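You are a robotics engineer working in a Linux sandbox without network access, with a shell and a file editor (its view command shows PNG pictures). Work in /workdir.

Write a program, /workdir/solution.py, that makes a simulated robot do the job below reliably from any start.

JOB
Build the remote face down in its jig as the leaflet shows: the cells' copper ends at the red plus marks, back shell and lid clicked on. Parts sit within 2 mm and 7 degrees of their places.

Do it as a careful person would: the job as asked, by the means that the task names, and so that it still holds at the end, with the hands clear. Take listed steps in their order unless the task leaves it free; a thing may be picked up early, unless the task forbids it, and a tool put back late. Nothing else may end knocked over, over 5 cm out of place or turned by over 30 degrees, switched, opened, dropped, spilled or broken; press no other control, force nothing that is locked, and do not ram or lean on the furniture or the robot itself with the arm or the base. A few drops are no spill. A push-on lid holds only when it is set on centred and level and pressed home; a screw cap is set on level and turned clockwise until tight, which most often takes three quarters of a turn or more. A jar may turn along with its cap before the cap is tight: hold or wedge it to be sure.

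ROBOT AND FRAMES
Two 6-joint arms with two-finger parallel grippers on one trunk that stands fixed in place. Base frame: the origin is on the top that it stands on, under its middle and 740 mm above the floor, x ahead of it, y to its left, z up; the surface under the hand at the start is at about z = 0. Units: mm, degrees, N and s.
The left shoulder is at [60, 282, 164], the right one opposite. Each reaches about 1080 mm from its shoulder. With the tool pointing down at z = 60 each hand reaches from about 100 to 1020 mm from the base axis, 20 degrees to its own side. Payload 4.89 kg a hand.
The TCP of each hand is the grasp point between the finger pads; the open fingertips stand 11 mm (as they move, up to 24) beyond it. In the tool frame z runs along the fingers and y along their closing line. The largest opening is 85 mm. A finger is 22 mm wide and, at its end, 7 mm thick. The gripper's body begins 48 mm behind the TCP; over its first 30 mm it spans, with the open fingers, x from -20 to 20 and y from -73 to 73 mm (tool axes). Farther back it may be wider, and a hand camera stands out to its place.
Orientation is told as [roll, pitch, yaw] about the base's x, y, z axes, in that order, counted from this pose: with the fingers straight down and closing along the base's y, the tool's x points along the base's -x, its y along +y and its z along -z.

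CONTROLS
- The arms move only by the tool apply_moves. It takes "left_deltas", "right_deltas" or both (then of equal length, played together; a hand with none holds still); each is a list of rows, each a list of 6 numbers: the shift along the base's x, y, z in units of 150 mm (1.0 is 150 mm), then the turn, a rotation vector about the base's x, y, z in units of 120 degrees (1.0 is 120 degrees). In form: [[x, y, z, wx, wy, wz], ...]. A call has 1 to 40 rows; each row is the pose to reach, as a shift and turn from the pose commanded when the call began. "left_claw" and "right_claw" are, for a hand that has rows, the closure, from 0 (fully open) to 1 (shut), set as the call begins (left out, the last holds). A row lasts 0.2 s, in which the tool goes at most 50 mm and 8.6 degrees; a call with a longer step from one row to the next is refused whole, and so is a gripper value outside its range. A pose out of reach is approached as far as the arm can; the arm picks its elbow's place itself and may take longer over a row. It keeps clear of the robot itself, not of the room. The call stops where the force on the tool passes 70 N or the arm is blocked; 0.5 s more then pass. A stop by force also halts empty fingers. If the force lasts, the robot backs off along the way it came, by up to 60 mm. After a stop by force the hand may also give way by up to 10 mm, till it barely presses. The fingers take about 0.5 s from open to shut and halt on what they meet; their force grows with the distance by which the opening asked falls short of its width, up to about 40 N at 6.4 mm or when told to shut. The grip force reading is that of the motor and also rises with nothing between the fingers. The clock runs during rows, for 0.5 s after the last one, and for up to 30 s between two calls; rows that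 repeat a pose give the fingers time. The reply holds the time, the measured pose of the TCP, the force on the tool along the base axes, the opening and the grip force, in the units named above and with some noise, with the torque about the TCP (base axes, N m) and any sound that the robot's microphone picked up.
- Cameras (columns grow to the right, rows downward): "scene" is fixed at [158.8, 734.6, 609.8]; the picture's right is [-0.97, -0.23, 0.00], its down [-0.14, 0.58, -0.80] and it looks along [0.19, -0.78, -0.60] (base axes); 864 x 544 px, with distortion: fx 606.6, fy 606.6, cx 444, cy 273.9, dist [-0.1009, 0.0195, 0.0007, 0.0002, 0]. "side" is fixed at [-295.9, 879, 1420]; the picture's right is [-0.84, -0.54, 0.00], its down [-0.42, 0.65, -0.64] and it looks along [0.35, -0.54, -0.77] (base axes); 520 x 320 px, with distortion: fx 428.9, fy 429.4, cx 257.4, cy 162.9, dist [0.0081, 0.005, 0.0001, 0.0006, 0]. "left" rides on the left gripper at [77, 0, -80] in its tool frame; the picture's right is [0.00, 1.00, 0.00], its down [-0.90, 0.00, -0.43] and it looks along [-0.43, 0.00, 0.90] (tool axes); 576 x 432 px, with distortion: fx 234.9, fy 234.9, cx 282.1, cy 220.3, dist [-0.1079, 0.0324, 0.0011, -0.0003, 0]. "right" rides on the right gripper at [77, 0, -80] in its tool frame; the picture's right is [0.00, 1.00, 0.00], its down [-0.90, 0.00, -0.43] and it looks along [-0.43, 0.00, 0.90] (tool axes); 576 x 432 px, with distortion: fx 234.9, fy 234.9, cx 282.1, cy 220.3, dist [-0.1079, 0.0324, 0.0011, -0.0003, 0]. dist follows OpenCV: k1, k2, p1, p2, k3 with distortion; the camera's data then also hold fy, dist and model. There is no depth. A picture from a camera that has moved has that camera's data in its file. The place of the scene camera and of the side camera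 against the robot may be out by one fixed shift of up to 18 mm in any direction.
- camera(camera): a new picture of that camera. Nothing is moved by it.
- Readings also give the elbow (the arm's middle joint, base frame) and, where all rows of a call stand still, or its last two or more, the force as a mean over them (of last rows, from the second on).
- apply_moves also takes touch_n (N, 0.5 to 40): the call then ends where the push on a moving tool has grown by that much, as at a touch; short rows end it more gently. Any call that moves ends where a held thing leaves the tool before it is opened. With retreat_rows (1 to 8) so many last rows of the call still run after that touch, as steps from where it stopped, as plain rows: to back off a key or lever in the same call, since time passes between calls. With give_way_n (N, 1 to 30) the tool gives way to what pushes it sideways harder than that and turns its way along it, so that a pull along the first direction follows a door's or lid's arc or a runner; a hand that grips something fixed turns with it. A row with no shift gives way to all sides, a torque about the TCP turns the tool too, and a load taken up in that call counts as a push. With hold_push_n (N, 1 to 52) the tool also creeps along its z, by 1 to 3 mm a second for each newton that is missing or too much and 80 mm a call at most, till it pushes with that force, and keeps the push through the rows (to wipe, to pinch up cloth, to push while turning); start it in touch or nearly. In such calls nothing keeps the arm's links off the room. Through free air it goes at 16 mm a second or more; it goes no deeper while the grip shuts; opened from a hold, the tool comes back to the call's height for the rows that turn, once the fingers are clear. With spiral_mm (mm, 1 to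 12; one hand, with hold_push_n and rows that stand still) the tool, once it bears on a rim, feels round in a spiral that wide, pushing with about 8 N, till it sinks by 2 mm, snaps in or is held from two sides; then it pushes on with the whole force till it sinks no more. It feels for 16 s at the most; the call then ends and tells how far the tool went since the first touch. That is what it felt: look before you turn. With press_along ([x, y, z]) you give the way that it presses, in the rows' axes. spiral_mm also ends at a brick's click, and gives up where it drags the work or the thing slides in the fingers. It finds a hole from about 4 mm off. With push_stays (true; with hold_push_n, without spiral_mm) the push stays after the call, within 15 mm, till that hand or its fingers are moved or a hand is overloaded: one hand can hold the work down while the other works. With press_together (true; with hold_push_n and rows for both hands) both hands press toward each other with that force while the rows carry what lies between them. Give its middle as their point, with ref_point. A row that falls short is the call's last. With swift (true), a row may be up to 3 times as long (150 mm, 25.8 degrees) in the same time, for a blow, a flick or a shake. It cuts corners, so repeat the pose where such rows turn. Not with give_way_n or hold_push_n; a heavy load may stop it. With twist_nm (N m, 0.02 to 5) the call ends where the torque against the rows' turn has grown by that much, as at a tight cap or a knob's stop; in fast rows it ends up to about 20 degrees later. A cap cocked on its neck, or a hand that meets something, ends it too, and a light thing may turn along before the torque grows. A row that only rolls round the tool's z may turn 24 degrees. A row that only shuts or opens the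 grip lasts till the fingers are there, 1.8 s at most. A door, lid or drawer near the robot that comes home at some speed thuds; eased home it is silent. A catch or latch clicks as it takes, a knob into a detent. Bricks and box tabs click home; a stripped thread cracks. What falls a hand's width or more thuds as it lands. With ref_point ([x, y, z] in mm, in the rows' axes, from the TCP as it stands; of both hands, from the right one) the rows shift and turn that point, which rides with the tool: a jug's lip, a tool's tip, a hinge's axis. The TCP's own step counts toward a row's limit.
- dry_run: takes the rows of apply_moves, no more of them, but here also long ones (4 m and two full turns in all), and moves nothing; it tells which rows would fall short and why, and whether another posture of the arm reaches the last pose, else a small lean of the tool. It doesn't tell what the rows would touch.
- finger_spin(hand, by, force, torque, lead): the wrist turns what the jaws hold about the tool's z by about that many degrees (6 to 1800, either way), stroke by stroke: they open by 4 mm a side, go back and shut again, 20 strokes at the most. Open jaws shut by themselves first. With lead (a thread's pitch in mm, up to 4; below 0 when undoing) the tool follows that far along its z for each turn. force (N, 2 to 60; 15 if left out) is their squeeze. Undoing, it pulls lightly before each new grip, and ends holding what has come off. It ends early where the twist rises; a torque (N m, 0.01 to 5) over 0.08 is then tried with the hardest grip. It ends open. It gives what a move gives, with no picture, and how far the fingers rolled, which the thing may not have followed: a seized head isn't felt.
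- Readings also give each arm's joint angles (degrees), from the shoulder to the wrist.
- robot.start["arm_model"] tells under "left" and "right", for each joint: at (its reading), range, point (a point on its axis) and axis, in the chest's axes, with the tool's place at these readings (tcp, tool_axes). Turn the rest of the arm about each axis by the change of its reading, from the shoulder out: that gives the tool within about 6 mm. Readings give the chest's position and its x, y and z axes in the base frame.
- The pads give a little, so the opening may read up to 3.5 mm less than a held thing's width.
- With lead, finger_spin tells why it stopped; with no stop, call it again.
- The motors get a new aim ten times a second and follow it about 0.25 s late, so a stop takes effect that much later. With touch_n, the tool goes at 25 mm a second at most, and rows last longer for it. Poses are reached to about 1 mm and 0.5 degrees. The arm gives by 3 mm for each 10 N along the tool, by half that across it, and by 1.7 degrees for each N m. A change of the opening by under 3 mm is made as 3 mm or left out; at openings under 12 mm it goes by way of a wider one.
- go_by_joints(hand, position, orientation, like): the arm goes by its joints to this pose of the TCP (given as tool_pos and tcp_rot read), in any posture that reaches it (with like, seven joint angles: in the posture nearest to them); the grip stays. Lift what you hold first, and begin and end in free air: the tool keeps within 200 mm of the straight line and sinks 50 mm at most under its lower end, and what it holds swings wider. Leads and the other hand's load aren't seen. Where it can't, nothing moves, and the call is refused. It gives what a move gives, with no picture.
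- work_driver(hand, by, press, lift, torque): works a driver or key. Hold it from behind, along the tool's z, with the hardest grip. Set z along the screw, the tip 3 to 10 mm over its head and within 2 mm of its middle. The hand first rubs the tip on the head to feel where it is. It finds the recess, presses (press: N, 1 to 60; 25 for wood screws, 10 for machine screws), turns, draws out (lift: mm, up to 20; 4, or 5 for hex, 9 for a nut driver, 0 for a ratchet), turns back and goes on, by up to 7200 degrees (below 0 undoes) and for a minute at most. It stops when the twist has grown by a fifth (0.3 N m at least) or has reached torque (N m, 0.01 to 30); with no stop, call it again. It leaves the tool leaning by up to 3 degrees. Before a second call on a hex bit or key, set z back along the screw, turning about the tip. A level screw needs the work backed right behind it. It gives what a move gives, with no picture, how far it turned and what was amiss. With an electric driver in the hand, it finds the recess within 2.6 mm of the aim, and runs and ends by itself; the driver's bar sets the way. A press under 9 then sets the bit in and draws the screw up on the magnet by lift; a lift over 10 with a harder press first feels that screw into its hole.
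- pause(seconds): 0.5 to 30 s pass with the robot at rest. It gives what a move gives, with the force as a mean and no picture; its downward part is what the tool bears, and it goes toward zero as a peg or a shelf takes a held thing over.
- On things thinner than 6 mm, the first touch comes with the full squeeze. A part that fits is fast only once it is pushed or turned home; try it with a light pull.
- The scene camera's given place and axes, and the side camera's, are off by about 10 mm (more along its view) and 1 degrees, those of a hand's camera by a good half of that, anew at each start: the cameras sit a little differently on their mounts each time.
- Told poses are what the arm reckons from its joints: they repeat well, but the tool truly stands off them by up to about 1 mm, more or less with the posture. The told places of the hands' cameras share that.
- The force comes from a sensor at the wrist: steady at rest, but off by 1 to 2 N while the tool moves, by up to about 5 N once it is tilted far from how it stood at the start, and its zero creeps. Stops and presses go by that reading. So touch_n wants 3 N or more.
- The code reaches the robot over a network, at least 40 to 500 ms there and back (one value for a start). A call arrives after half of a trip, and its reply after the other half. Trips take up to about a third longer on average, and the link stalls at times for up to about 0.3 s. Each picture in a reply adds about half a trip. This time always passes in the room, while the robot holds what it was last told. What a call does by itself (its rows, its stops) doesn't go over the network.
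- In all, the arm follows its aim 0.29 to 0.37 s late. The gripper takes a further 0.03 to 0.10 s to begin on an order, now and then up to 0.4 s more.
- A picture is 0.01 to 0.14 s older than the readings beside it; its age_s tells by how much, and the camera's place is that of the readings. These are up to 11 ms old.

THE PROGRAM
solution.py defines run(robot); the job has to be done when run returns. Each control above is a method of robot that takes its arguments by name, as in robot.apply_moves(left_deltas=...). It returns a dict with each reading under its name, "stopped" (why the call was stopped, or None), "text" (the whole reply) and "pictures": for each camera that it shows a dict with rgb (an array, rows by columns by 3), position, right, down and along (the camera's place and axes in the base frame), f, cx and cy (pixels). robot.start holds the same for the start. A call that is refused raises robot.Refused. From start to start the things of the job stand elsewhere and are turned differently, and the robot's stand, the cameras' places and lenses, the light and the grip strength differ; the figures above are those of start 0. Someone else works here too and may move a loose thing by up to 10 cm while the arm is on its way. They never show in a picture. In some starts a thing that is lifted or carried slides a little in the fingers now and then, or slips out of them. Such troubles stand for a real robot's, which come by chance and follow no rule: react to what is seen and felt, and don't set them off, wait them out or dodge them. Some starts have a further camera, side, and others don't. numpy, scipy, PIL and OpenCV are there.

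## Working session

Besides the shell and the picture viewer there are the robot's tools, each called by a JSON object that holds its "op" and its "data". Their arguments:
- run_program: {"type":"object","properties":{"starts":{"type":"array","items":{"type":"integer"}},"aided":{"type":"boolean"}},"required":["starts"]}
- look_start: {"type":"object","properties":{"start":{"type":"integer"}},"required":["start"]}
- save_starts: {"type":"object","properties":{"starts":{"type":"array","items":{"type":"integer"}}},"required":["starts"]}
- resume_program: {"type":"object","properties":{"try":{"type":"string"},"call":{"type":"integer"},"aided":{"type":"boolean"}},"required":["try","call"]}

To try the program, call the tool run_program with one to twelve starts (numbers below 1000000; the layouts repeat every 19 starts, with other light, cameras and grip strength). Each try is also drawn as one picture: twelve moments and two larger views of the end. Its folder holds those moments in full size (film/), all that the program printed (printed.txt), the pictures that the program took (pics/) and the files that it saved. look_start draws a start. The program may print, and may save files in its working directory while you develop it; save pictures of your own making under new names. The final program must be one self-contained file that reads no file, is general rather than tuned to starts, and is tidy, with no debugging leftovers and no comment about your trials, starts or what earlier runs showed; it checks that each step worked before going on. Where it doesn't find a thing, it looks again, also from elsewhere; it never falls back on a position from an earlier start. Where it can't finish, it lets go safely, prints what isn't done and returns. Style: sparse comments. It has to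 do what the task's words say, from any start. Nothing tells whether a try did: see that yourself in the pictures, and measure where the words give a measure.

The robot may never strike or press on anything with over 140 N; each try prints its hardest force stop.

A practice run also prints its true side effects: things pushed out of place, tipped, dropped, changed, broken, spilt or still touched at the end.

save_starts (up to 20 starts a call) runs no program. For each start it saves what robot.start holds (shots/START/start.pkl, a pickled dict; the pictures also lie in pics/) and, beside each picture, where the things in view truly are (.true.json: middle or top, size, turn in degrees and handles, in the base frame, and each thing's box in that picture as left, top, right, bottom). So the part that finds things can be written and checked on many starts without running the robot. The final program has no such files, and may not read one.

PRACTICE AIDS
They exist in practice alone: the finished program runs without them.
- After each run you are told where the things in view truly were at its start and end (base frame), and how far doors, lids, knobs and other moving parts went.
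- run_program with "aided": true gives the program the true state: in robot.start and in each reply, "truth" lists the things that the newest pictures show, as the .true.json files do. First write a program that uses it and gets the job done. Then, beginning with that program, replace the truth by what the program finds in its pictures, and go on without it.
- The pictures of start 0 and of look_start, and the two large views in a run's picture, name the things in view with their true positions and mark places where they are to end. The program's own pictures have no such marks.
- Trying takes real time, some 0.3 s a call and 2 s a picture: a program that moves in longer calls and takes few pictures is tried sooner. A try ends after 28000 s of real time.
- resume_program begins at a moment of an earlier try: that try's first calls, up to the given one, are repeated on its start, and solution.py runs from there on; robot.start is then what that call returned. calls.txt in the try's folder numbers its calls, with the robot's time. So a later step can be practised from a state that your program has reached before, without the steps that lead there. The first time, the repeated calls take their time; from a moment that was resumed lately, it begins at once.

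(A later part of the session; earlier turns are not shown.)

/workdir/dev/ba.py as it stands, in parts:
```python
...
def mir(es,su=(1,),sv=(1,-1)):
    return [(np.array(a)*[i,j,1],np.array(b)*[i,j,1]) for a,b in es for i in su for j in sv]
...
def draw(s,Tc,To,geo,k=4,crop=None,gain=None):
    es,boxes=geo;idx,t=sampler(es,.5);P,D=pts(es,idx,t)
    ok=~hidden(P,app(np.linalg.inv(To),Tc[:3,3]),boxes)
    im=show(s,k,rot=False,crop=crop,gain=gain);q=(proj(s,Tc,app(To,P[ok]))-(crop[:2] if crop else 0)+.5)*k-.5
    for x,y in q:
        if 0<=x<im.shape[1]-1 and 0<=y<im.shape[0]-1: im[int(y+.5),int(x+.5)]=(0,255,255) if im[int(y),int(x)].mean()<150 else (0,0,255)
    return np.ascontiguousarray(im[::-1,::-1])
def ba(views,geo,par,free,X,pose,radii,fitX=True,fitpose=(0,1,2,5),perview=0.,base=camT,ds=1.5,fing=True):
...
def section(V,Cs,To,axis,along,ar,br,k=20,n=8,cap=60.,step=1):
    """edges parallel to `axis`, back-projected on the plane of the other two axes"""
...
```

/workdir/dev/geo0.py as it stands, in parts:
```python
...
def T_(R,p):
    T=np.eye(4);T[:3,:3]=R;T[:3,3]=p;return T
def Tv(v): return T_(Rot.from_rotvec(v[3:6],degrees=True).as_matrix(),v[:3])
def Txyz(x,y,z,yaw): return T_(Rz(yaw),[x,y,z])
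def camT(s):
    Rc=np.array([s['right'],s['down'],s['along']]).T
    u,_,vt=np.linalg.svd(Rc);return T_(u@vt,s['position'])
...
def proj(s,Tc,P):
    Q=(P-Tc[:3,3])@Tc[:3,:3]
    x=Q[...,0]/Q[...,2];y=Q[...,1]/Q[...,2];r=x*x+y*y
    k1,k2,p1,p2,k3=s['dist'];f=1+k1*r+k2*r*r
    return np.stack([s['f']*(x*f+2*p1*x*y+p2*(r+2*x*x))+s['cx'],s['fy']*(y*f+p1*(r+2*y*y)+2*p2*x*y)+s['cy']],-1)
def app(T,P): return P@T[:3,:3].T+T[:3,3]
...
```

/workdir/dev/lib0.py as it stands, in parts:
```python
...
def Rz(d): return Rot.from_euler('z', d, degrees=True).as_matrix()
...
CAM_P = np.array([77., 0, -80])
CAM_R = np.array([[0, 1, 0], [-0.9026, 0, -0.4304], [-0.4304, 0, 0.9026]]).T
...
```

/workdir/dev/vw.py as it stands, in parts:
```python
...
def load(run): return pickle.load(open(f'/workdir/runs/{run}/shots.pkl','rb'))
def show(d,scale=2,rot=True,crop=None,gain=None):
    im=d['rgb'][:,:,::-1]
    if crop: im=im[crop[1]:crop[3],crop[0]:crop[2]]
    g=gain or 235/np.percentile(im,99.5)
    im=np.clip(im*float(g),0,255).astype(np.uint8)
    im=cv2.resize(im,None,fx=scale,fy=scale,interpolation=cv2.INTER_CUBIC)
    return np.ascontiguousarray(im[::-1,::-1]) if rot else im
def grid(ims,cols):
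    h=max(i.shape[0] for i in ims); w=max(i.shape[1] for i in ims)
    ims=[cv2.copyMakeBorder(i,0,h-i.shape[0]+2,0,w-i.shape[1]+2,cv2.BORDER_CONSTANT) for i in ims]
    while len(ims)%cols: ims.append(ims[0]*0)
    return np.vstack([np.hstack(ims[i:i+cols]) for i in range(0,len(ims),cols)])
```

```bash
cd /workdir
cd dev; cat > t5.py <<'EOF'
from ba import *
S=load('006_start0');XR=np.array([-5.27,2.29,12.45,.03,-.89,-.08])
G=lambda p:type('g',(),p)
def geo(p):
    g=G(p);E=[]
    for sg,y in((1,g.y1),(-1,g.y2)):
        E+=mir([([g.x,y,g.z-30],[g.x,y,g.z-1.5]),([g.x,y+g.t,g.z-30],[g.x,y+g.t,g.z-1.5]),([g.x,y+1,g.z],[g.x,y+g.t-1,g.z]),([-g.xm,y,g.z-30],[-g.xm,y,g.z-3]),([-g.xm+3,y,g.z],[g.x-3,y,g.z])],sv=(sg,))
    return E,[[-g.xm,g.x,g.y1,g.y1+g.t,g.z-37,g.z],[-g.xm,g.x,-g.y2-g.t,-g.y2,g.z-37,g.z]]
ims=[]
import io,contextlib
for s in S[:10]:
    w=s['read']['right_gripper_width'];z=11+np.sqrt(57.15**2-(37.6-(85-w)/2)**2)-43
    s['rgb']=np.clip(s['rgb']*2.5,0,255).astype(np.uint8)
    with contextlib.redirect_stdout(io.StringIO()):
        par,_,_,_=ba([s],geo,dict(x=11,xm=11,y1=w/2,y2=w/2,t=7,z=z),['y1','y2','t','z']+(['x','xm'] if w>30 else []),XR,np.eye(4),[3,3,2,2,1.5],fitX=False,fitpose=[],base=lambda s:T_(CAM_R,CAM_P),fing=False,ds=1)
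    print(w,round(z,2),{k:round(float(v),2) for k,v in par.items()},round(par['y1']+par['y2'],2))
    if w>85 or 30<w<40 or 10<w<13:
        C=T_(CAM_R,CAM_P)@Tv(XR);q=proj(s,C,np.array([0,w/2,z-12])).astype(int);ims.append(draw(s,C,np.eye(4),geo(par),4,(q[0]-50,q[1]-45,q[0]+50,q[1]+55),gain=1.5))
S=load('005_start0');V=[s for s in S if s['tag'][:4]=='cell']+[s for s in S if s['tag'] in('bay 97 50','bay 142 50','bay 142 25','bay 97 25','bay -83 25','bay -83 50','bay -38 25')]
_,XR,_,_=pickle.load(open('jig.pkl','rb'))
J=Txyz(216.3,-332,0,-83.3);C=[camT(s)@Tv(XR) for s in V]
ims.append(section(V,C,J,0,(-7,7),(-12,12),(6,28),k=16))
for i in (0,1,3,4):
    q=proj(V[i],C[i],app(J,np.array([0,0,19.]))).astype(int);ims.append(show(V[i],4,crop=(q[0]-50,q[1]-40,q[0]+50,q[1]+40)))
cv2.imwrite('../tmp/a.png',grid(ims,4))
EOF
python3 t5.py
```

```text
85.2 10.95 {'x': 11.07, 'xm': 10.87, 'y1': 42.67, 'y2': 42.52, 't': 6.59, 'z': 11.16} 85.18
68.5 17.04 {'x': 10.96, 'xm': 10.97, 'y1': 34.3, 'y2': 34.13, 't': 6.63, 'z': 17.08} 68.43
51.2 21.27 {'x': 10.94, 'xm': 11.03, 'y1': 25.81, 'y2': 25.63, 't': 6.61, 'z': 21.16} 51.44
38.5 23.32 {'x': 10.88, 'xm': 11.04, 'y1': 19.33, 'y2': 19.17, 't': 6.63, 'z': 23.23} 38.5
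25.2 24.63 {'x': 11.0, 'xm': 11.0, 'y1': 12.76, 'y2': 12.61, 't': 6.64, 'z': 24.27} 25.37
17.2 25.03 {'x': 11.0, 'xm': 11.0, 'y1': 8.77, 'y2': 8.67, 't': 6.6, 'z': 24.56} 17.45
12.5 25.13 {'x': 11.0, 'xm': 11.0, 'y1': 6.29, 'y2': 6.2, 't': 6.56, 'z': 25.99} 12.49
8.8 25.15 {'x': 11.0, 'xm': 11.0, 'y1': 4.44, 'y2': 4.28, 't': 6.65, 'z': 25.45} 8.73
4.8 25.1 {'x': 11.0, 'xm': 11.0, 'y1': 2.46, 'y2': 2.27, 't': 6.61, 'z': 25.8} 4.73
0.0 24.94 {'x': 11.0, 'xm': 11.0, 'y1': -0.55, 'y2': 0.55, 't': 6.3, 'z': 24.25} -0.0
```

View /workdir/tmp/a.png

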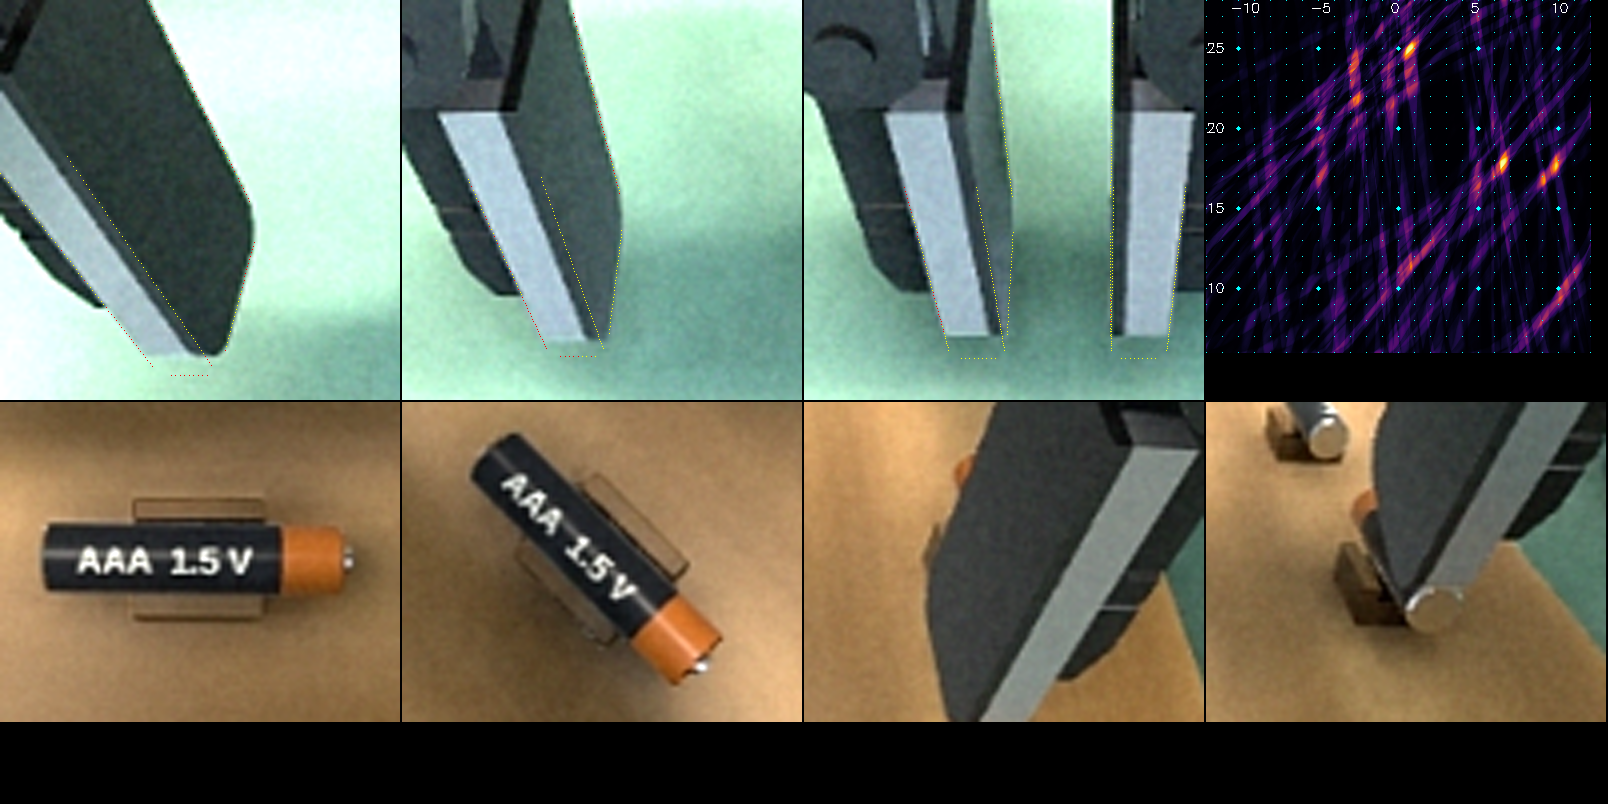

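```bash
cd /workdir
mkdir -p src; cat > src/p1_geometry.py <<'EOF'
"""Builds the remote in its jig with two arms, guided by the hand cameras and by touch.

Lengths are in mm and angles in degrees. Poses are 4x4 matrices.
"""
import itertools

import cv2
import numpy as np
from scipy import ndimage
from scipy.spatial.transform import Rotation


# ---------------------------------------------------------------- geometry

def pose(x=0.0, y=0.0, z=0.0, yaw=0.0, pitch=0.0, roll=0.0):
    T = np.eye(4)
    T[:3, :3] = Rotation.from_euler('xyz', [roll, pitch, yaw], degrees=True).as_matrix()
    T[:3, 3] = x, y, z
    return T


def twist(v):
    """Poses from shifts and rotation vectors, (..., 6)."""
    v = np.asarray(v, float)
    T = np.zeros(v.shape[:-1] + (4, 4))
    T[..., :3, :3] = Rotation.from_rotvec(v[..., 3:], degrees=True).as_matrix()
    T[..., :3, 3] = v[..., :3]
    T[..., 3, 3] = 1
    return T


def untwist(T):
    return np.r_[T[:3, 3], Rotation.from_matrix(T[:3, :3]).as_rotvec(degrees=True)]


def inv(T):
    return np.linalg.inv(T)


def apply(T, points):
    return np.asarray(points, float) @ T[:3, :3].T + T[:3, 3]


def shifted(T, x=0.0, y=0.0, z=0.0):
    return pose(x, y, z) @ T


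def wrap(angle):
    return (angle + 180.0) % 360.0 - 180.0


def norm(v):
    return np.linalg.norm(v, axis=-1)


def yaw_of(T):
    return np.degrees(np.arctan2(T[1, 0] - T[0, 1], T[0, 0] + T[1, 1]))


def tilt_of(T):
    return np.degrees(np.arccos(np.clip(T[2, 2], -1, 1)))


def turn_between(A, B):
    return norm(untwist(inv(A) @ B)[3:])


def levelled(T):
    return pose(*T[:3, 3], yaw_of(T))


DOWN = pose(pitch=180)
CAMERA_LEAN = 25.5
NOMINAL_MOUNT = pose(77, 0, -80, pitch=-CAMERA_LEAN) @ pose(yaw=90)
PAD_HALF, PAD_THICK = 11.0, 6.6
FULL_OPENING = 85.2


def tip_reach(opening):
    """How far the fingertips stand beyond the TCP."""
    return np.interp(opening, [0, 12.5, 17.2, 25.2, 38.5, 51.2, 60, 68.5, 77, 85.2],
                     [24.0, 24.5, 24.55, 24.25, 23.15, 21.15, 19.25, 17.05, 14.3, 11.1])


def mirrored(boxes, xs=(1,), ys=(1, -1)):
    return [sorted((b[0] * i, b[1] * i)) + sorted((b[2] * j, b[3] * j)) + list(b[4:])
            for b in boxes for i in xs for j in ys]


def gripper_boxes(opening):
    """The gripper in its tool frame, as boxes (x0, x1, y0, y1, z0, z1)."""
    y, tip = opening / 2, tip_reach(opening)
    return np.array(mirrored([[-PAD_HALF, PAD_HALF, y, y + PAD_THICK, tip - 38, tip],
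                              [-8, 8, y, y + 13.5, tip - 38, tip - 4.5],
                              [-19.5, 19.5, y + 1, y + 17, tip - 50, tip - 33],
                              [-15, 15, y + 1, y + 35, tip - 58, tip - 36],
                              [-20, 20, min(y, 12), 74, -70, tip - 52],
                              [-38, 38, 0, 45, -150, -52]]))


def blocked(points, eye, boxes, shrink=0.2):
    """Which points the boxes hide from the eye."""
    if not len(boxes):
        return np.zeros(len(points), bool)
    ray = (eye - points)[:, None] + 1e-9
    a = (boxes[:, 0::2] + shrink - points[:, None]) / ray
    b = (boxes[:, 1::2] - shrink - points[:, None]) / ray
    near, far = np.minimum(a, b).max(2), np.maximum(a, b).min(2)
    return ((far > np.maximum(near, 0)) & (near < 1)).any(1)


def distance_to(points, boxes):
    """Signed distance from each point to the nearest box."""
    d = np.maximum(boxes[:, 0::2] - points[:, None], points[:, None] - boxes[:, 1::2])
    return (norm(np.maximum(d, 0)) + np.minimum(d.max(2), 0)).min(1)


class Stuck(Exception):
    """A step could not be done this time."""
EOF
cat > src/p4_motion.py <<'EOF'


# ---------------------------------------------------------------- arms

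WRIST_LENGTH, WRIST_OFFSET = 242.0, 134.0
ROW_SHIFT, ROW_TURN = 46.0, 8.0


def tool_at(x, y, z, yaw=0.0, lean=0.0):
    """A tool pose; a positive lean swings the fingers toward the camera's side."""
    return pose(x, y, z, yaw, lean) @ DOWN


def split_turn(T):
    """A tool's turn about the vertical, and the tilt (rotation vector) that remains."""
    upright = T @ DOWN
    yaw = yaw_of(upright)
    return yaw, untwist(pose(yaw=-yaw) @ upright)[3:]


class Link:
    """Passes calls to the robot and keeps its newest readings."""

    def __init__(self, robot):
        self.robot = robot
        self.readings = dict(robot.start)

    def call(self, control, **arguments):
        try:
            reply = getattr(self.robot, control)(**arguments)
        except self.robot.Refused as refusal:
            raise Stuck(f'{control} was refused: {refusal}')
        self.readings.update(reply)
        return reply


class Hand:
    def __init__(self, link, name):
        self.link, self.name = link, name
        self.side = 1 if name == 'left' else -1
        self.base = np.array(link.readings['arm_model'][name]['point'][0][:2])
        self.mount = NOMINAL_MOUNT.copy()
        self.calibrated = False
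        self.parked = False

    def read(self, what):
        return np.array(self.link.readings[f'{self.name}_{what}'], float)

    @property
    def tool(self):
        roll, pitch, yaw = self.read('tcp_rot')
        return pose(*self.read('tool_pos'), yaw, pitch, roll) @ DOWN

    @property
    def opening(self):
        return float(self.read('gripper_width'))

    def polar(self, T):
        d = T[:2, 3] - WRIST_LENGTH * T[:2, 2] - self.base
        return norm(d), np.degrees(np.arctan2(d[1], d[0]))

    def heading(self, T):
        radius, angle = self.polar(T)
        return angle + self.side * np.degrees(np.arcsin(min(1.0, WRIST_OFFSET / radius)))

    def wrist_turn(self, T):
        return wrap(split_turn(T)[0] - self.heading(T))

    def may_reach(self, T):
        """A quick test of the limits of the arm; dry_run has the last word."""
        radius, _ = self.polar(T)
        return 242 < radius < 905 and norm(T[:2, 3] - self.base) > 135 and abs(self.wrist_turn(T)) < 168

    def between(self, A, B, step, turn):
        """Poses from A to B. Long ways curve round the arm's base; the wrist never passes its stop."""
        (yaw_a, tilt_a), (yaw_b, tilt_b) = split_turn(A), split_turn(B)
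        swing = wrap(yaw_b - yaw_a)
        way = B[:3, 3] - A[:3, 3]
        far = norm(way[:2]) > 60
        if far or abs(swing) > 10:
            swing = self.heading(B) + self.wrist_turn(B) - self.heading(A) - self.wrist_turn(A)
        a, b = complex(*(A[:2, 3] - self.base)), complex(*(B[:2, 3] - self.base))
        n = int(np.ceil(max(norm(way) * (1.25 if far else 1) / step, np.hypot(swing, norm(tilt_b - tilt_a)) / turn, 1)))
        poses = []
        for t in np.arange(1, n + 1) / n:
            p = A[:3, 3] + t * way
            if far:
                c = a / abs(a) * (abs(a) + t * (abs(b) - abs(a))) * np.exp(1j * t * np.angle(b / a))
                if abs(c) < 300 or abs(complex(*(p[:2] - self.base))) < 300:
                    p[:2] = self.base + [c.real, c.imag]
            poses.append(pose(*p, yaw_a + t * swing) @ twist(np.r_[0, 0, 0, tilt_a + t * (tilt_b - tilt_a)]) @ DOWN)
        return poses

    def path(self, goals, step=ROW_SHIFT, turn=ROW_TURN):
        poses = [self.tool]
        for goal in goals:
            poses += self.between(poses[-1], goal, step, turn)
        return poses[1:]

    @staticmethod
    def rows(start, poses):
        return [[*((T[:3, 3] - start[:3, 3]) / 150), *(untwist(T @ inv(start))[3:] / 120)] for T in poses]

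    def reaches(self, *goals):
        rows = self.rows(self.tool, self.path(goals, 400, 80)[:40])
        return 'every row is in reach' in self.link.call('dry_run', **{self.name + '_deltas': rows})['text']

    def play(self, poses, opening=None, **options):
        """Runs through the poses; returns why it was stopped, or None."""
        if opening is not None:
            options[self.name + '_claw'] = float(np.clip(1 - opening / FULL_OPENING, 0, 1))
        start = self.tool
        self.parked = False
        for i in range(0, len(poses), 40):
            chunk = poses[i:i + 40]
            stopped = self.link.call('apply_moves', **{self.name + '_deltas': self.rows(start, chunk)}, **options)['stopped']
            if stopped:
                return stopped
            start = chunk[-1]
        return None

    def move(self, *goals, step=ROW_SHIFT, turn=ROW_TURN, rest=1, opening=None):
        poses = self.path(goals, step, turn)
        stopped = self.play(poses + poses[-1:] * rest, opening)
        if stopped:
            raise Stuck(stopped)
        if norm(self.tool[:3, 3] - goals[-1][:3, 3]) > 8:
            raise Stuck(f'the {self.name} arm fell short')

    def look(self):
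        picture = self.link.call('camera', camera=self.name)['pictures'][self.name]
        return View(picture, self.name, self.tool, self.opening, self.mount)

    def looking_at(self, target, distance, yaw=0.0, lean=CAMERA_LEAN):
        """The tool pose that has the target on the camera's axis."""
        T = tool_at(0, 0, 0, yaw, lean)
        return shifted(T, *(target - apply(T @ self.mount, [0, 0, distance])))

    def parking_pose(self):
        """High and turned inward, so that the shoulder leaves the table beside the base free."""
        return pose(*self.base, 0, -65 * self.side) @ tool_at(230, -WRIST_OFFSET * self.side, 580)
EOF
cat > dev/e5.py <<'EOF'
import pickle
def View(picture, name, tool, opening, mount): return dict(picture=picture, name=name, tool=tool, opening=opening)
def run(robot):
    link = Link(robot); H = {n: Hand(link, n) for n in ('left', 'right')}; L, R = H['left'], H['right']
    shots = []
    def shot(h, tag):
        v = h.look(); v['tag'] = tag; v['truth'] = link.readings['truth']; shots.append(v)
    def thing(name, k=0):
        T = [t for t in link.readings['truth'] if t['name'] == name]
        return T[k] if len(T) > k else None
    def park(h):
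        P = h.parking_pose(); h.move(shifted(h.tool, z=max(0, 250 - h.tool[2, 3])), P, rest=0)
    for h in (L, R):
        T = h.tool; T[2, 3] = 350
        h.move(T, tool_at(380, 400 * h.side, 350), rest=0)
    park(L)
    for h, o in ((R, L), (L, R)):
        for y in (430, 140):
            h.move(h.looking_at(np.array([350., y * h.side, 0]), 340)); shot(h, 'high')
        j = thing('front shell'); c = np.array(j['centre'])
        for yaw, lean, d in ((0, CAMERA_LEAN, 170), (-70 * h.side, 0, 150), (70 * h.side, 0, 150)):
            h.move(h.looking_at(c, d, yaw, lean), rest=2); shot(h, 'calib')
        for x, y in ((300, 150), (300, 380)):
            h.move(h.looking_at(np.array([x, y * h.side, 0.]), 220)); shot(h, 'low')
        for name, k in (('display', 0), ('key mat', 0), ('orange power button', 0), ('circuit board', 0), ('red window', 0), ('contact plate', 0), ('back shell', 0), ('small black cell', 0), ('battery lid', 0)):
            t = thing(name, k)
            if t is None: continue
            c = np.array(t['centre'])
            own = L if c[1] > 0 else R
            if not own.may_reach(tool_at(*c, own.heading(tool_at(*c)))) or norm(c[:2] - own.base) < 250: own = R if own is L else L
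            if own is not h: continue
            along = name in ('red window', 'contact plate')
            for yaw in sorted((t['yaw'] + 90 * along, t['yaw'] + 90 * along + 180), key=lambda a: abs(wrap(a))):
                T = tool_at(c[0], c[1], c[2] + 60, yaw)
                if h.may_reach(T) and h.reaches(shifted(T, z=40), T): break
            else: print('no reach', name, h.name); continue
            try:
                h.move(shifted(h.tool, z=20), shifted(T, z=20), T, rest=2); shot(h, 'hover ' + name)
                if name in ('red window', 'contact plate'):
                    U = tool_at(c[0], c[1], c[2] + 45, yaw - 60 * np.sign(h.wrist_turn(T)))
                    h.move(U, rest=2); shot(h, 'hover2 ' + name)
            except Stuck as e: print(name, e)
        if h is R: h.move(shifted(h.tool, z=60), tool_at(380, -250, 250), rest=0); park(h); L.move(tool_at(380, 400, 350), rest=0)
    pickle.dump(shots, open('shots.pkl', 'wb'))
EOF
cat src/p1_geometry.py src/p4_motion.py dev/e5.py > solution.py; python3 -c "
exec(open('solution.py').read()); print(NOMINAL_MOUNT.round(3)); print((tool_at(0,0,0,0,25.5)@NOMINAL_MOUNT).round(2))"
```

```text
[[  0.     -0.903  -0.431  77.   ]
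 [  1.      0.      0.      0.   ]
 [  0.     -0.431   0.903 -80.   ]
 [  0.      0.      0.      1.   ]]
[[ -0.     1.     0.   -35.06]
 [  1.     0.     0.     0.  ]
 [ -0.     0.    -1.   105.36]
 [  0.     0.     0.     1.  ]]
```

{"op": "run_program", "data": {"starts": [9,12,18,3], "aided": true}}

```text
start 9: the program crashed; ended at 49 s after 33 calls; force stops 0; side effects: none; picture: runs/008_start9/film.png
truly, at the start (base frame, mm): display middle [220.0, 239.0, 19.0], turned -101.0 degrees; key mat middle [234.0, 315.0, 20.0], turned -101.0 degrees; orange power button middle [246.0, 378.0, 21.0], turned -101.0 degrees; red window middle [305.0, 402.0, 2.0], turned -59.0 degrees; circuit board middle [299.0, 257.0, 22.0], turned -101.0 degrees; contact plate middle [263.0, 117.0, 5.0], turned 86.0 degrees; small black cell middle [246.0, -318.0, 19.0], turned -69.0 degrees; small black cell middle [276.0, -397.0, 19.0], turned -69.0 degrees; back shell middle [308.0, -268.0, 19.0], turned -69.0 degrees; battery lid middle [504.0, -424.0, 6.0], turned -22.0 degrees; leaflet middle [563.0, -90.0, 133.0], turned -88.0 degrees; front shell middle [278.0, -45.0, 14.0], turned -90.0 degrees; right parts board middle [287.0, -324.0, 14.0], turned -69.0 degrees; left parts board middle [262.0, 274.0, 9.0], turned -101.0 degrees
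truly, at the end (base frame, mm): display middle [220.0, 239.0, 19.0], turned -101.0 degrees; key mat middle [234.0, 315.0, 20.0], turned -101.0 degrees; orange power button middle [246.0, 378.0, 21.0], turned -101.0 degrees; red window middle [305.0, 402.0, 2.0], turned -59.0 degrees; circuit board middle [299.0, 257.0, 22.0], turned -101.0 degrees; contact plate middle [263.0, 117.0, 5.0], turned 86.0 degrees; small black cell middle [246.0, -318.0, 19.0], turned -69.0 degrees; small black cell middle [276.0, -397.0, 19.0], turned -69.0 degrees; back shell middle [308.0, -268.0, 19.0], turned -69.0 degrees; battery lid middle [504.0, -424.0, 6.0], turned -22.0 degrees; right parts board middle [287.0, -324.0, 14.0], turned -69.0 degrees; leaflet middle [563.0, -90.0, 133.0], turned -88.0 degrees; front shell middle [278.0, -45.0, 14.0], turned -90.0 degrees
display apply_moves was refused: row 5 steps farther than a row can; nothing moved
key mat apply_moves was refused: row 5 steps farther than a row can; nothing moved
orange power button apply_moves was refused: row 4 steps farther than a row can; nothing moved
red window apply_moves was refused: row 4 steps farther than a row can; nothing moved
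Traceback (most recent call last):
  File "solution.py", line 149, in call
    reply = getattr(self.robot, control)(**arguments)
Refused: row 5 steps farther than a row can; nothing moved

During handling of the above exception, another exception occurred:

Traceback (most recent call last):
  File "solution.py", line 303, in run
    if h is R: h.move(shifted(h.tool, z=60), tool_at(380, -250, 250), rest=0); park(h); L.move(tool_at(380, 400, 350), rest=0)
                                                                               ~~~~^^^
  File "solution.py", line 272, in park
    P = h.parking_pose(); h.move(shifted(h.tool, z=max(0, 250 - h.tool[2, 3])), P, rest=0)
                          ~~~~~~^^^^^^^^^^^^^^^^^^^^^^^^^^^^^^^^^^^^^^^^^^^^^^^^^^^^^^^^^^
  File "solution.py", line 243, in move
    stopped = self.play(poses + poses[-1:] * rest, opening)
  File "solution.py", line 235, in play
    stopped = self.link.call('apply_moves', **{self.name + '_deltas': self.rows(start, chunk)}, **options)['stopped']
              ~~~~~~~~~~~~~~^^^^^^^^^^^^^^^^^^^^^^^^^^^^^^^^^^^^^^^^^^^^^^^^^^^^^^^^^^^^^^^^^^^^^^^^^^^^^^
  File "solution.py", line 151, in call
    raise Stuck(f'{control} was refused: {refusal}')
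<run_path>.Stuck: apply_moves was refused: row 5 steps farther than a row can; nothing moved

start 12: the program crashed; ended at 45 s after 32 calls; force stops 0; side effects: none; picture: runs/008_start12/film.png
truly, at the start (base frame, mm): display middle [223.0, 167.0, 19.0], turned -100.0 degrees; key mat middle [236.0, 243.0, 20.0], turned -100.0 degrees; orange power button middle [247.0, 307.0, 21.0], turned -100.0 degrees; red window middle [328.0, 59.0, 2.0], turned 93.0 degrees; circuit board middle [303.0, 186.0, 22.0], turned -100.0 degrees; contact plate middle [168.0, -270.0, 5.0], turned -42.0 degrees; small black cell middle [326.0, -323.0, 19.0], turned -98.0 degrees; small black cell middle [313.0, -407.0, 19.0], turned -98.0 degrees; back shell middle [404.0, -309.0, 19.0], turned -98.0 degrees; battery lid middle [380.0, -579.0, 6.0], turned 104.0 degrees; leaflet middle [596.0, -42.0, 133.0], turned -95.0 degrees; right parts board middle [358.0, -348.0, 14.0], turned -98.0 degrees; left parts board middle [265.0, 202.0, 9.0], turned -100.0 degrees; front shell middle [278.0, -95.0, 14.0], turned -90.0 degrees
truly, at the end (base frame, mm): display middle [223.0, 167.0, 19.0], turned -100.0 degrees; key mat middle [236.0, 243.0, 20.0], turned -100.0 degrees; orange power button middle [247.0, 307.0, 21.0], turned -100.0 degrees; red window middle [328.0, 59.0, 2.0], turned 93.0 degrees; circuit board middle [303.0, 186.0, 22.0], turned -100.0 degrees; contact plate middle [168.0, -270.0, 5.0], turned -42.0 degrees; small black cell middle [326.0, -323.0, 19.0], turned -98.0 degrees; small black cell middle [313.0, -407.0, 19.0], turned -98.0 degrees; back shell middle [404.0, -309.0, 19.0], turned -98.0 degrees; battery lid middle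 [380.0, -579.0, 6.0], turned 104.0 degrees; right parts board middle [358.0, -348.0, 14.0], turned -98.0 degrees; front shell middle [278.0, -95.0, 14.0], turned -90.0 degrees; leaflet middle [596.0, -42.0, 133.0], turned -95.0 degrees
key mat apply_moves was refused: row 5 steps farther than a row can; nothing moved
orange power button apply_moves was refused: row 4 steps farther than a row can; nothing moved
Traceback (most recent call last):
  File "solution.py", line 149, in call
    reply = getattr(self.robot, control)(**arguments)
Refused: row 5 steps farther than a row can; nothing moved

During handling of the above exception, another exception occurred:

Traceback (most recent call last):
  File "solution.py", line 303, in run
    if h is R: h.move(shifted(h.tool, z=60), tool_at(380, -250, 250), rest=0); park(h); L.move(tool_at(380, 400, 350), rest=0)
                                                                               ~~~~^^^
  File "solution.py", line 272, in park
    P = h.parking_pose(); h.move(shifted(h.tool, z=max(0, 250 - h.tool[2, 3])), P, rest=0)
                          ~~~~~~^^^^^^^^^^^^^^^^^^^^^^^^^^^^^^^^^^^^^^^^^^^^^^^^^^^^^^^^^^
  File "solution.py", line 243, in move
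    stopped = self.play(poses + poses[-1:] * rest, opening)
  File "solution.py", line 235, in play
    stopped = self.link.call('apply_moves', **{self.name + '_deltas': self.rows(start, chunk)}, **options)['stopped']
              ~~~~~~~~~~~~~~^^^^^^^^^^^^^^^^^^^^^^^^^^^^^^^^^^^^^^^^^^^^^^^^^^^^^^^^^^^^^^^^^^^^^^^^^^^^^^
  File "solution.py", line 151, in call
    raise Stuck(f'{control} was refused: {refusal}')
<run_path>.Stuck: apply_moves was refused: row 5 steps farther than a row can; nothing moved

start 18: the program crashed; ended at 50 s after 34 calls; force stops 0; side effects: none; picture: runs/008_start18/film.png
truly, at the start (base frame, mm): display middle [244.0, 214.0, 19.0], turned -69.0 degrees; key mat middle [217.0, 286.0, 20.0], turned -69.0 degrees; orange power button middle [194.0, 347.0, 21.0], turned -69.0 degrees; red window middle [348.0, 177.0, 14.0], turned 157.0 degrees; circuit board middle [303.0, 271.0, 22.0], turned -69.0 degrees; contact plate middle [254.0, -110.0, 12.0], turned 38.0 degrees; small black cell middle [268.0, -230.0, 19.0], turned -90.0 degrees; small black cell middle [268.0, -315.0, 19.0], turned -90.0 degrees; back shell middle [344.0, -205.0, 19.0], turned -90.0 degrees; battery lid middle [337.0, -473.0, 6.0], turned 179.0 degrees; leaflet middle [521.0, 87.0, 133.0], turned -90.0 degrees; right parts board middle [303.0, -250.0, 14.0], turned -90.0 degrees; left parts board middle [262.0, 266.0, 9.0], turned -69.0 degrees; front shell middle [228.0, 5.0, 14.0], turned -90.0 degrees
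truly, at the end (base frame, mm): display middle [244.0, 214.0, 19.0], turned -69.0 degrees; key mat middle [217.0, 286.0, 20.0], turned -69.0 degrees; orange power button middle [194.0, 347.0, 21.0], turned -69.0 degrees; red window middle [348.0, 177.0, 14.0], turned 157.0 degrees; circuit board middle [303.0, 271.0, 22.0], turned -69.0 degrees; contact plate middle [254.0, -110.0, 12.0], turned 38.0 degrees; small black cell middle [268.0, -230.0, 19.0], turned -90.0 degrees; small black cell middle [268.0, -315.0, 19.0], turned -90.0 degrees; back shell middle [344.0, -205.0, 19.0], turned -90.0 degrees; battery lid middle [337.0, -473.0, 6.0], turned 179.0 degrees; right parts board middle [303.0, -250.0, 14.0], turned -90.0 degrees; front shell middle [228.0, 5.0, 14.0], turned -90.0 degrees; leaflet middle [521.0, 87.0, 133.0], turned -90.0 degrees
key mat apply_moves was refused: row 5 steps farther than a row can; nothing moved
orange power button apply_moves was refused: row 5 steps farther than a row can; nothing moved
contact plate apply_moves was refused: row 6 steps farther than a row can; nothing moved
Traceback (most recent call last):
  File "solution.py", line 149, in call
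    reply = getattr(self.robot, control)(**arguments)
Refused: row 5 steps farther than a row can; nothing moved

During handling of the above exception, another exception occurred:

Traceback (most recent call last):
  File "solution.py", line 303, in run
    if h is R: h.move(shifted(h.tool, z=60), tool_at(380, -250, 250), rest=0); park(h); L.move(tool_at(380, 400, 350), rest=0)
                                                                               ~~~~^^^
  File "solution.py", line 272, in park
    P = h.parking_pose(); h.move(shifted(h.tool, z=max(0, 250 - h.tool[2, 3])), P, rest=0)
                          ~~~~~~^^^^^^^^^^^^^^^^^^^^^^^^^^^^^^^^^^^^^^^^^^^^^^^^^^^^^^^^^^
  File "solution.py", line 243, in move
    stopped = self.play(poses + poses[-1:] * rest, opening)
  File "solution.py", line 235, in play
    stopped = self.link.call('apply_moves', **{self.name + '_deltas': self.rows(start, chunk)}, **options)['stopped']
              ~~~~~~~~~~~~~~^^^^^^^^^^^^^^^^^^^^^^^^^^^^^^^^^^^^^^^^^^^^^^^^^^^^^^^^^^^^^^^^^^^^^^^^^^^^^^
  File "solution.py", line 151, in call
    raise Stuck(f'{control} was refused: {refusal}')
<run_path>.Stuck: apply_moves was refused: row 5 steps farther than a row can; nothing moved

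start 3: the program crashed; ended at 10 s after 4 calls; force stops 0; side effects: none; picture: runs/008_start3/film.png
truly, at the start (base frame, mm): display middle [188.0, 248.0, 19.0], turned -89.0 degrees; key mat middle [187.0, 325.0, 20.0], turned -89.0 degrees; orange power button middle [186.0, 390.0, 21.0], turned -89.0 degrees; red window middle [419.0, 367.0, 6.0], turned -7.0 degrees; circuit board middle [262.0, 281.0, 22.0], turned -89.0 degrees; contact plate middle [390.0, -11.0, 5.0], turned -104.0 degrees; small black cell middle [302.0, -195.0, 19.0], turned -90.0 degrees; small black cell middle [302.0, -280.0, 19.0], turned -90.0 degrees; back shell middle [438.0, -251.0, 15.0], turned -78.0 degrees; battery lid middle [446.0, -405.0, 6.0], turned -69.0 degrees; leaflet middle [581.0, 104.0, 133.0], turned -104.0 degrees; right parts board middle [338.0, -215.0, 14.0], turned -90.0 degrees; front shell middle [278.0, 55.0, 14.0], turned -90.0 degrees; left parts board middle [222.0, 290.0, 9.0], turned -89.0 degrees
truly, at the end (base frame, mm): display middle [188.0, 248.0, 19.0], turned -89.0 degrees; key mat middle [187.0, 325.0, 20.0], turned -89.0 degrees; orange power button middle [186.0, 390.0, 21.0], turned -89.0 degrees; red window middle [419.0, 367.0, 6.0], turned -7.0 degrees; circuit board middle [262.0, 281.0, 22.0], turned -89.0 degrees; contact plate middle [390.0, -11.0, 5.0], turned -104.0 degrees; small black cell middle [302.0, -195.0, 19.0], turned -90.0 degrees; small black cell middle [302.0, -280.0, 19.0], turned -90.0 degrees; back shell middle [438.0, -251.0, 15.0], turned -78.0 degrees; battery lid middle [446.0, -405.0, 6.0], turned -69.0 degrees; right parts board middle [338.0, -215.0, 14.0], turned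 -90.0 degrees
Traceback (most recent call last):
  File "solution.py", line 279, in run
    h.move(h.looking_at(np.array([350., y * h.side, 0]), 340)); shot(h, 'high')
    ~~~~~~^^^^^^^^^^^^^^^^^^^^^^^^^^^^^^^^^^^^^^^^^^^^^^^^^^^^
  File "solution.py", line 245, in move
    raise Stuck(stopped)
<run_path>.Stuck: stopped in row 5 (right hand): the arm was blocked (forearm on something outside); the commanded pose is now the measured one
```

```bash
ls /workdir/runs
```

```text
002_start10
003_start0
004_start0
005_start0
006_start0
007_start0
008_start12
008_start18
008_start3
008_start9
```

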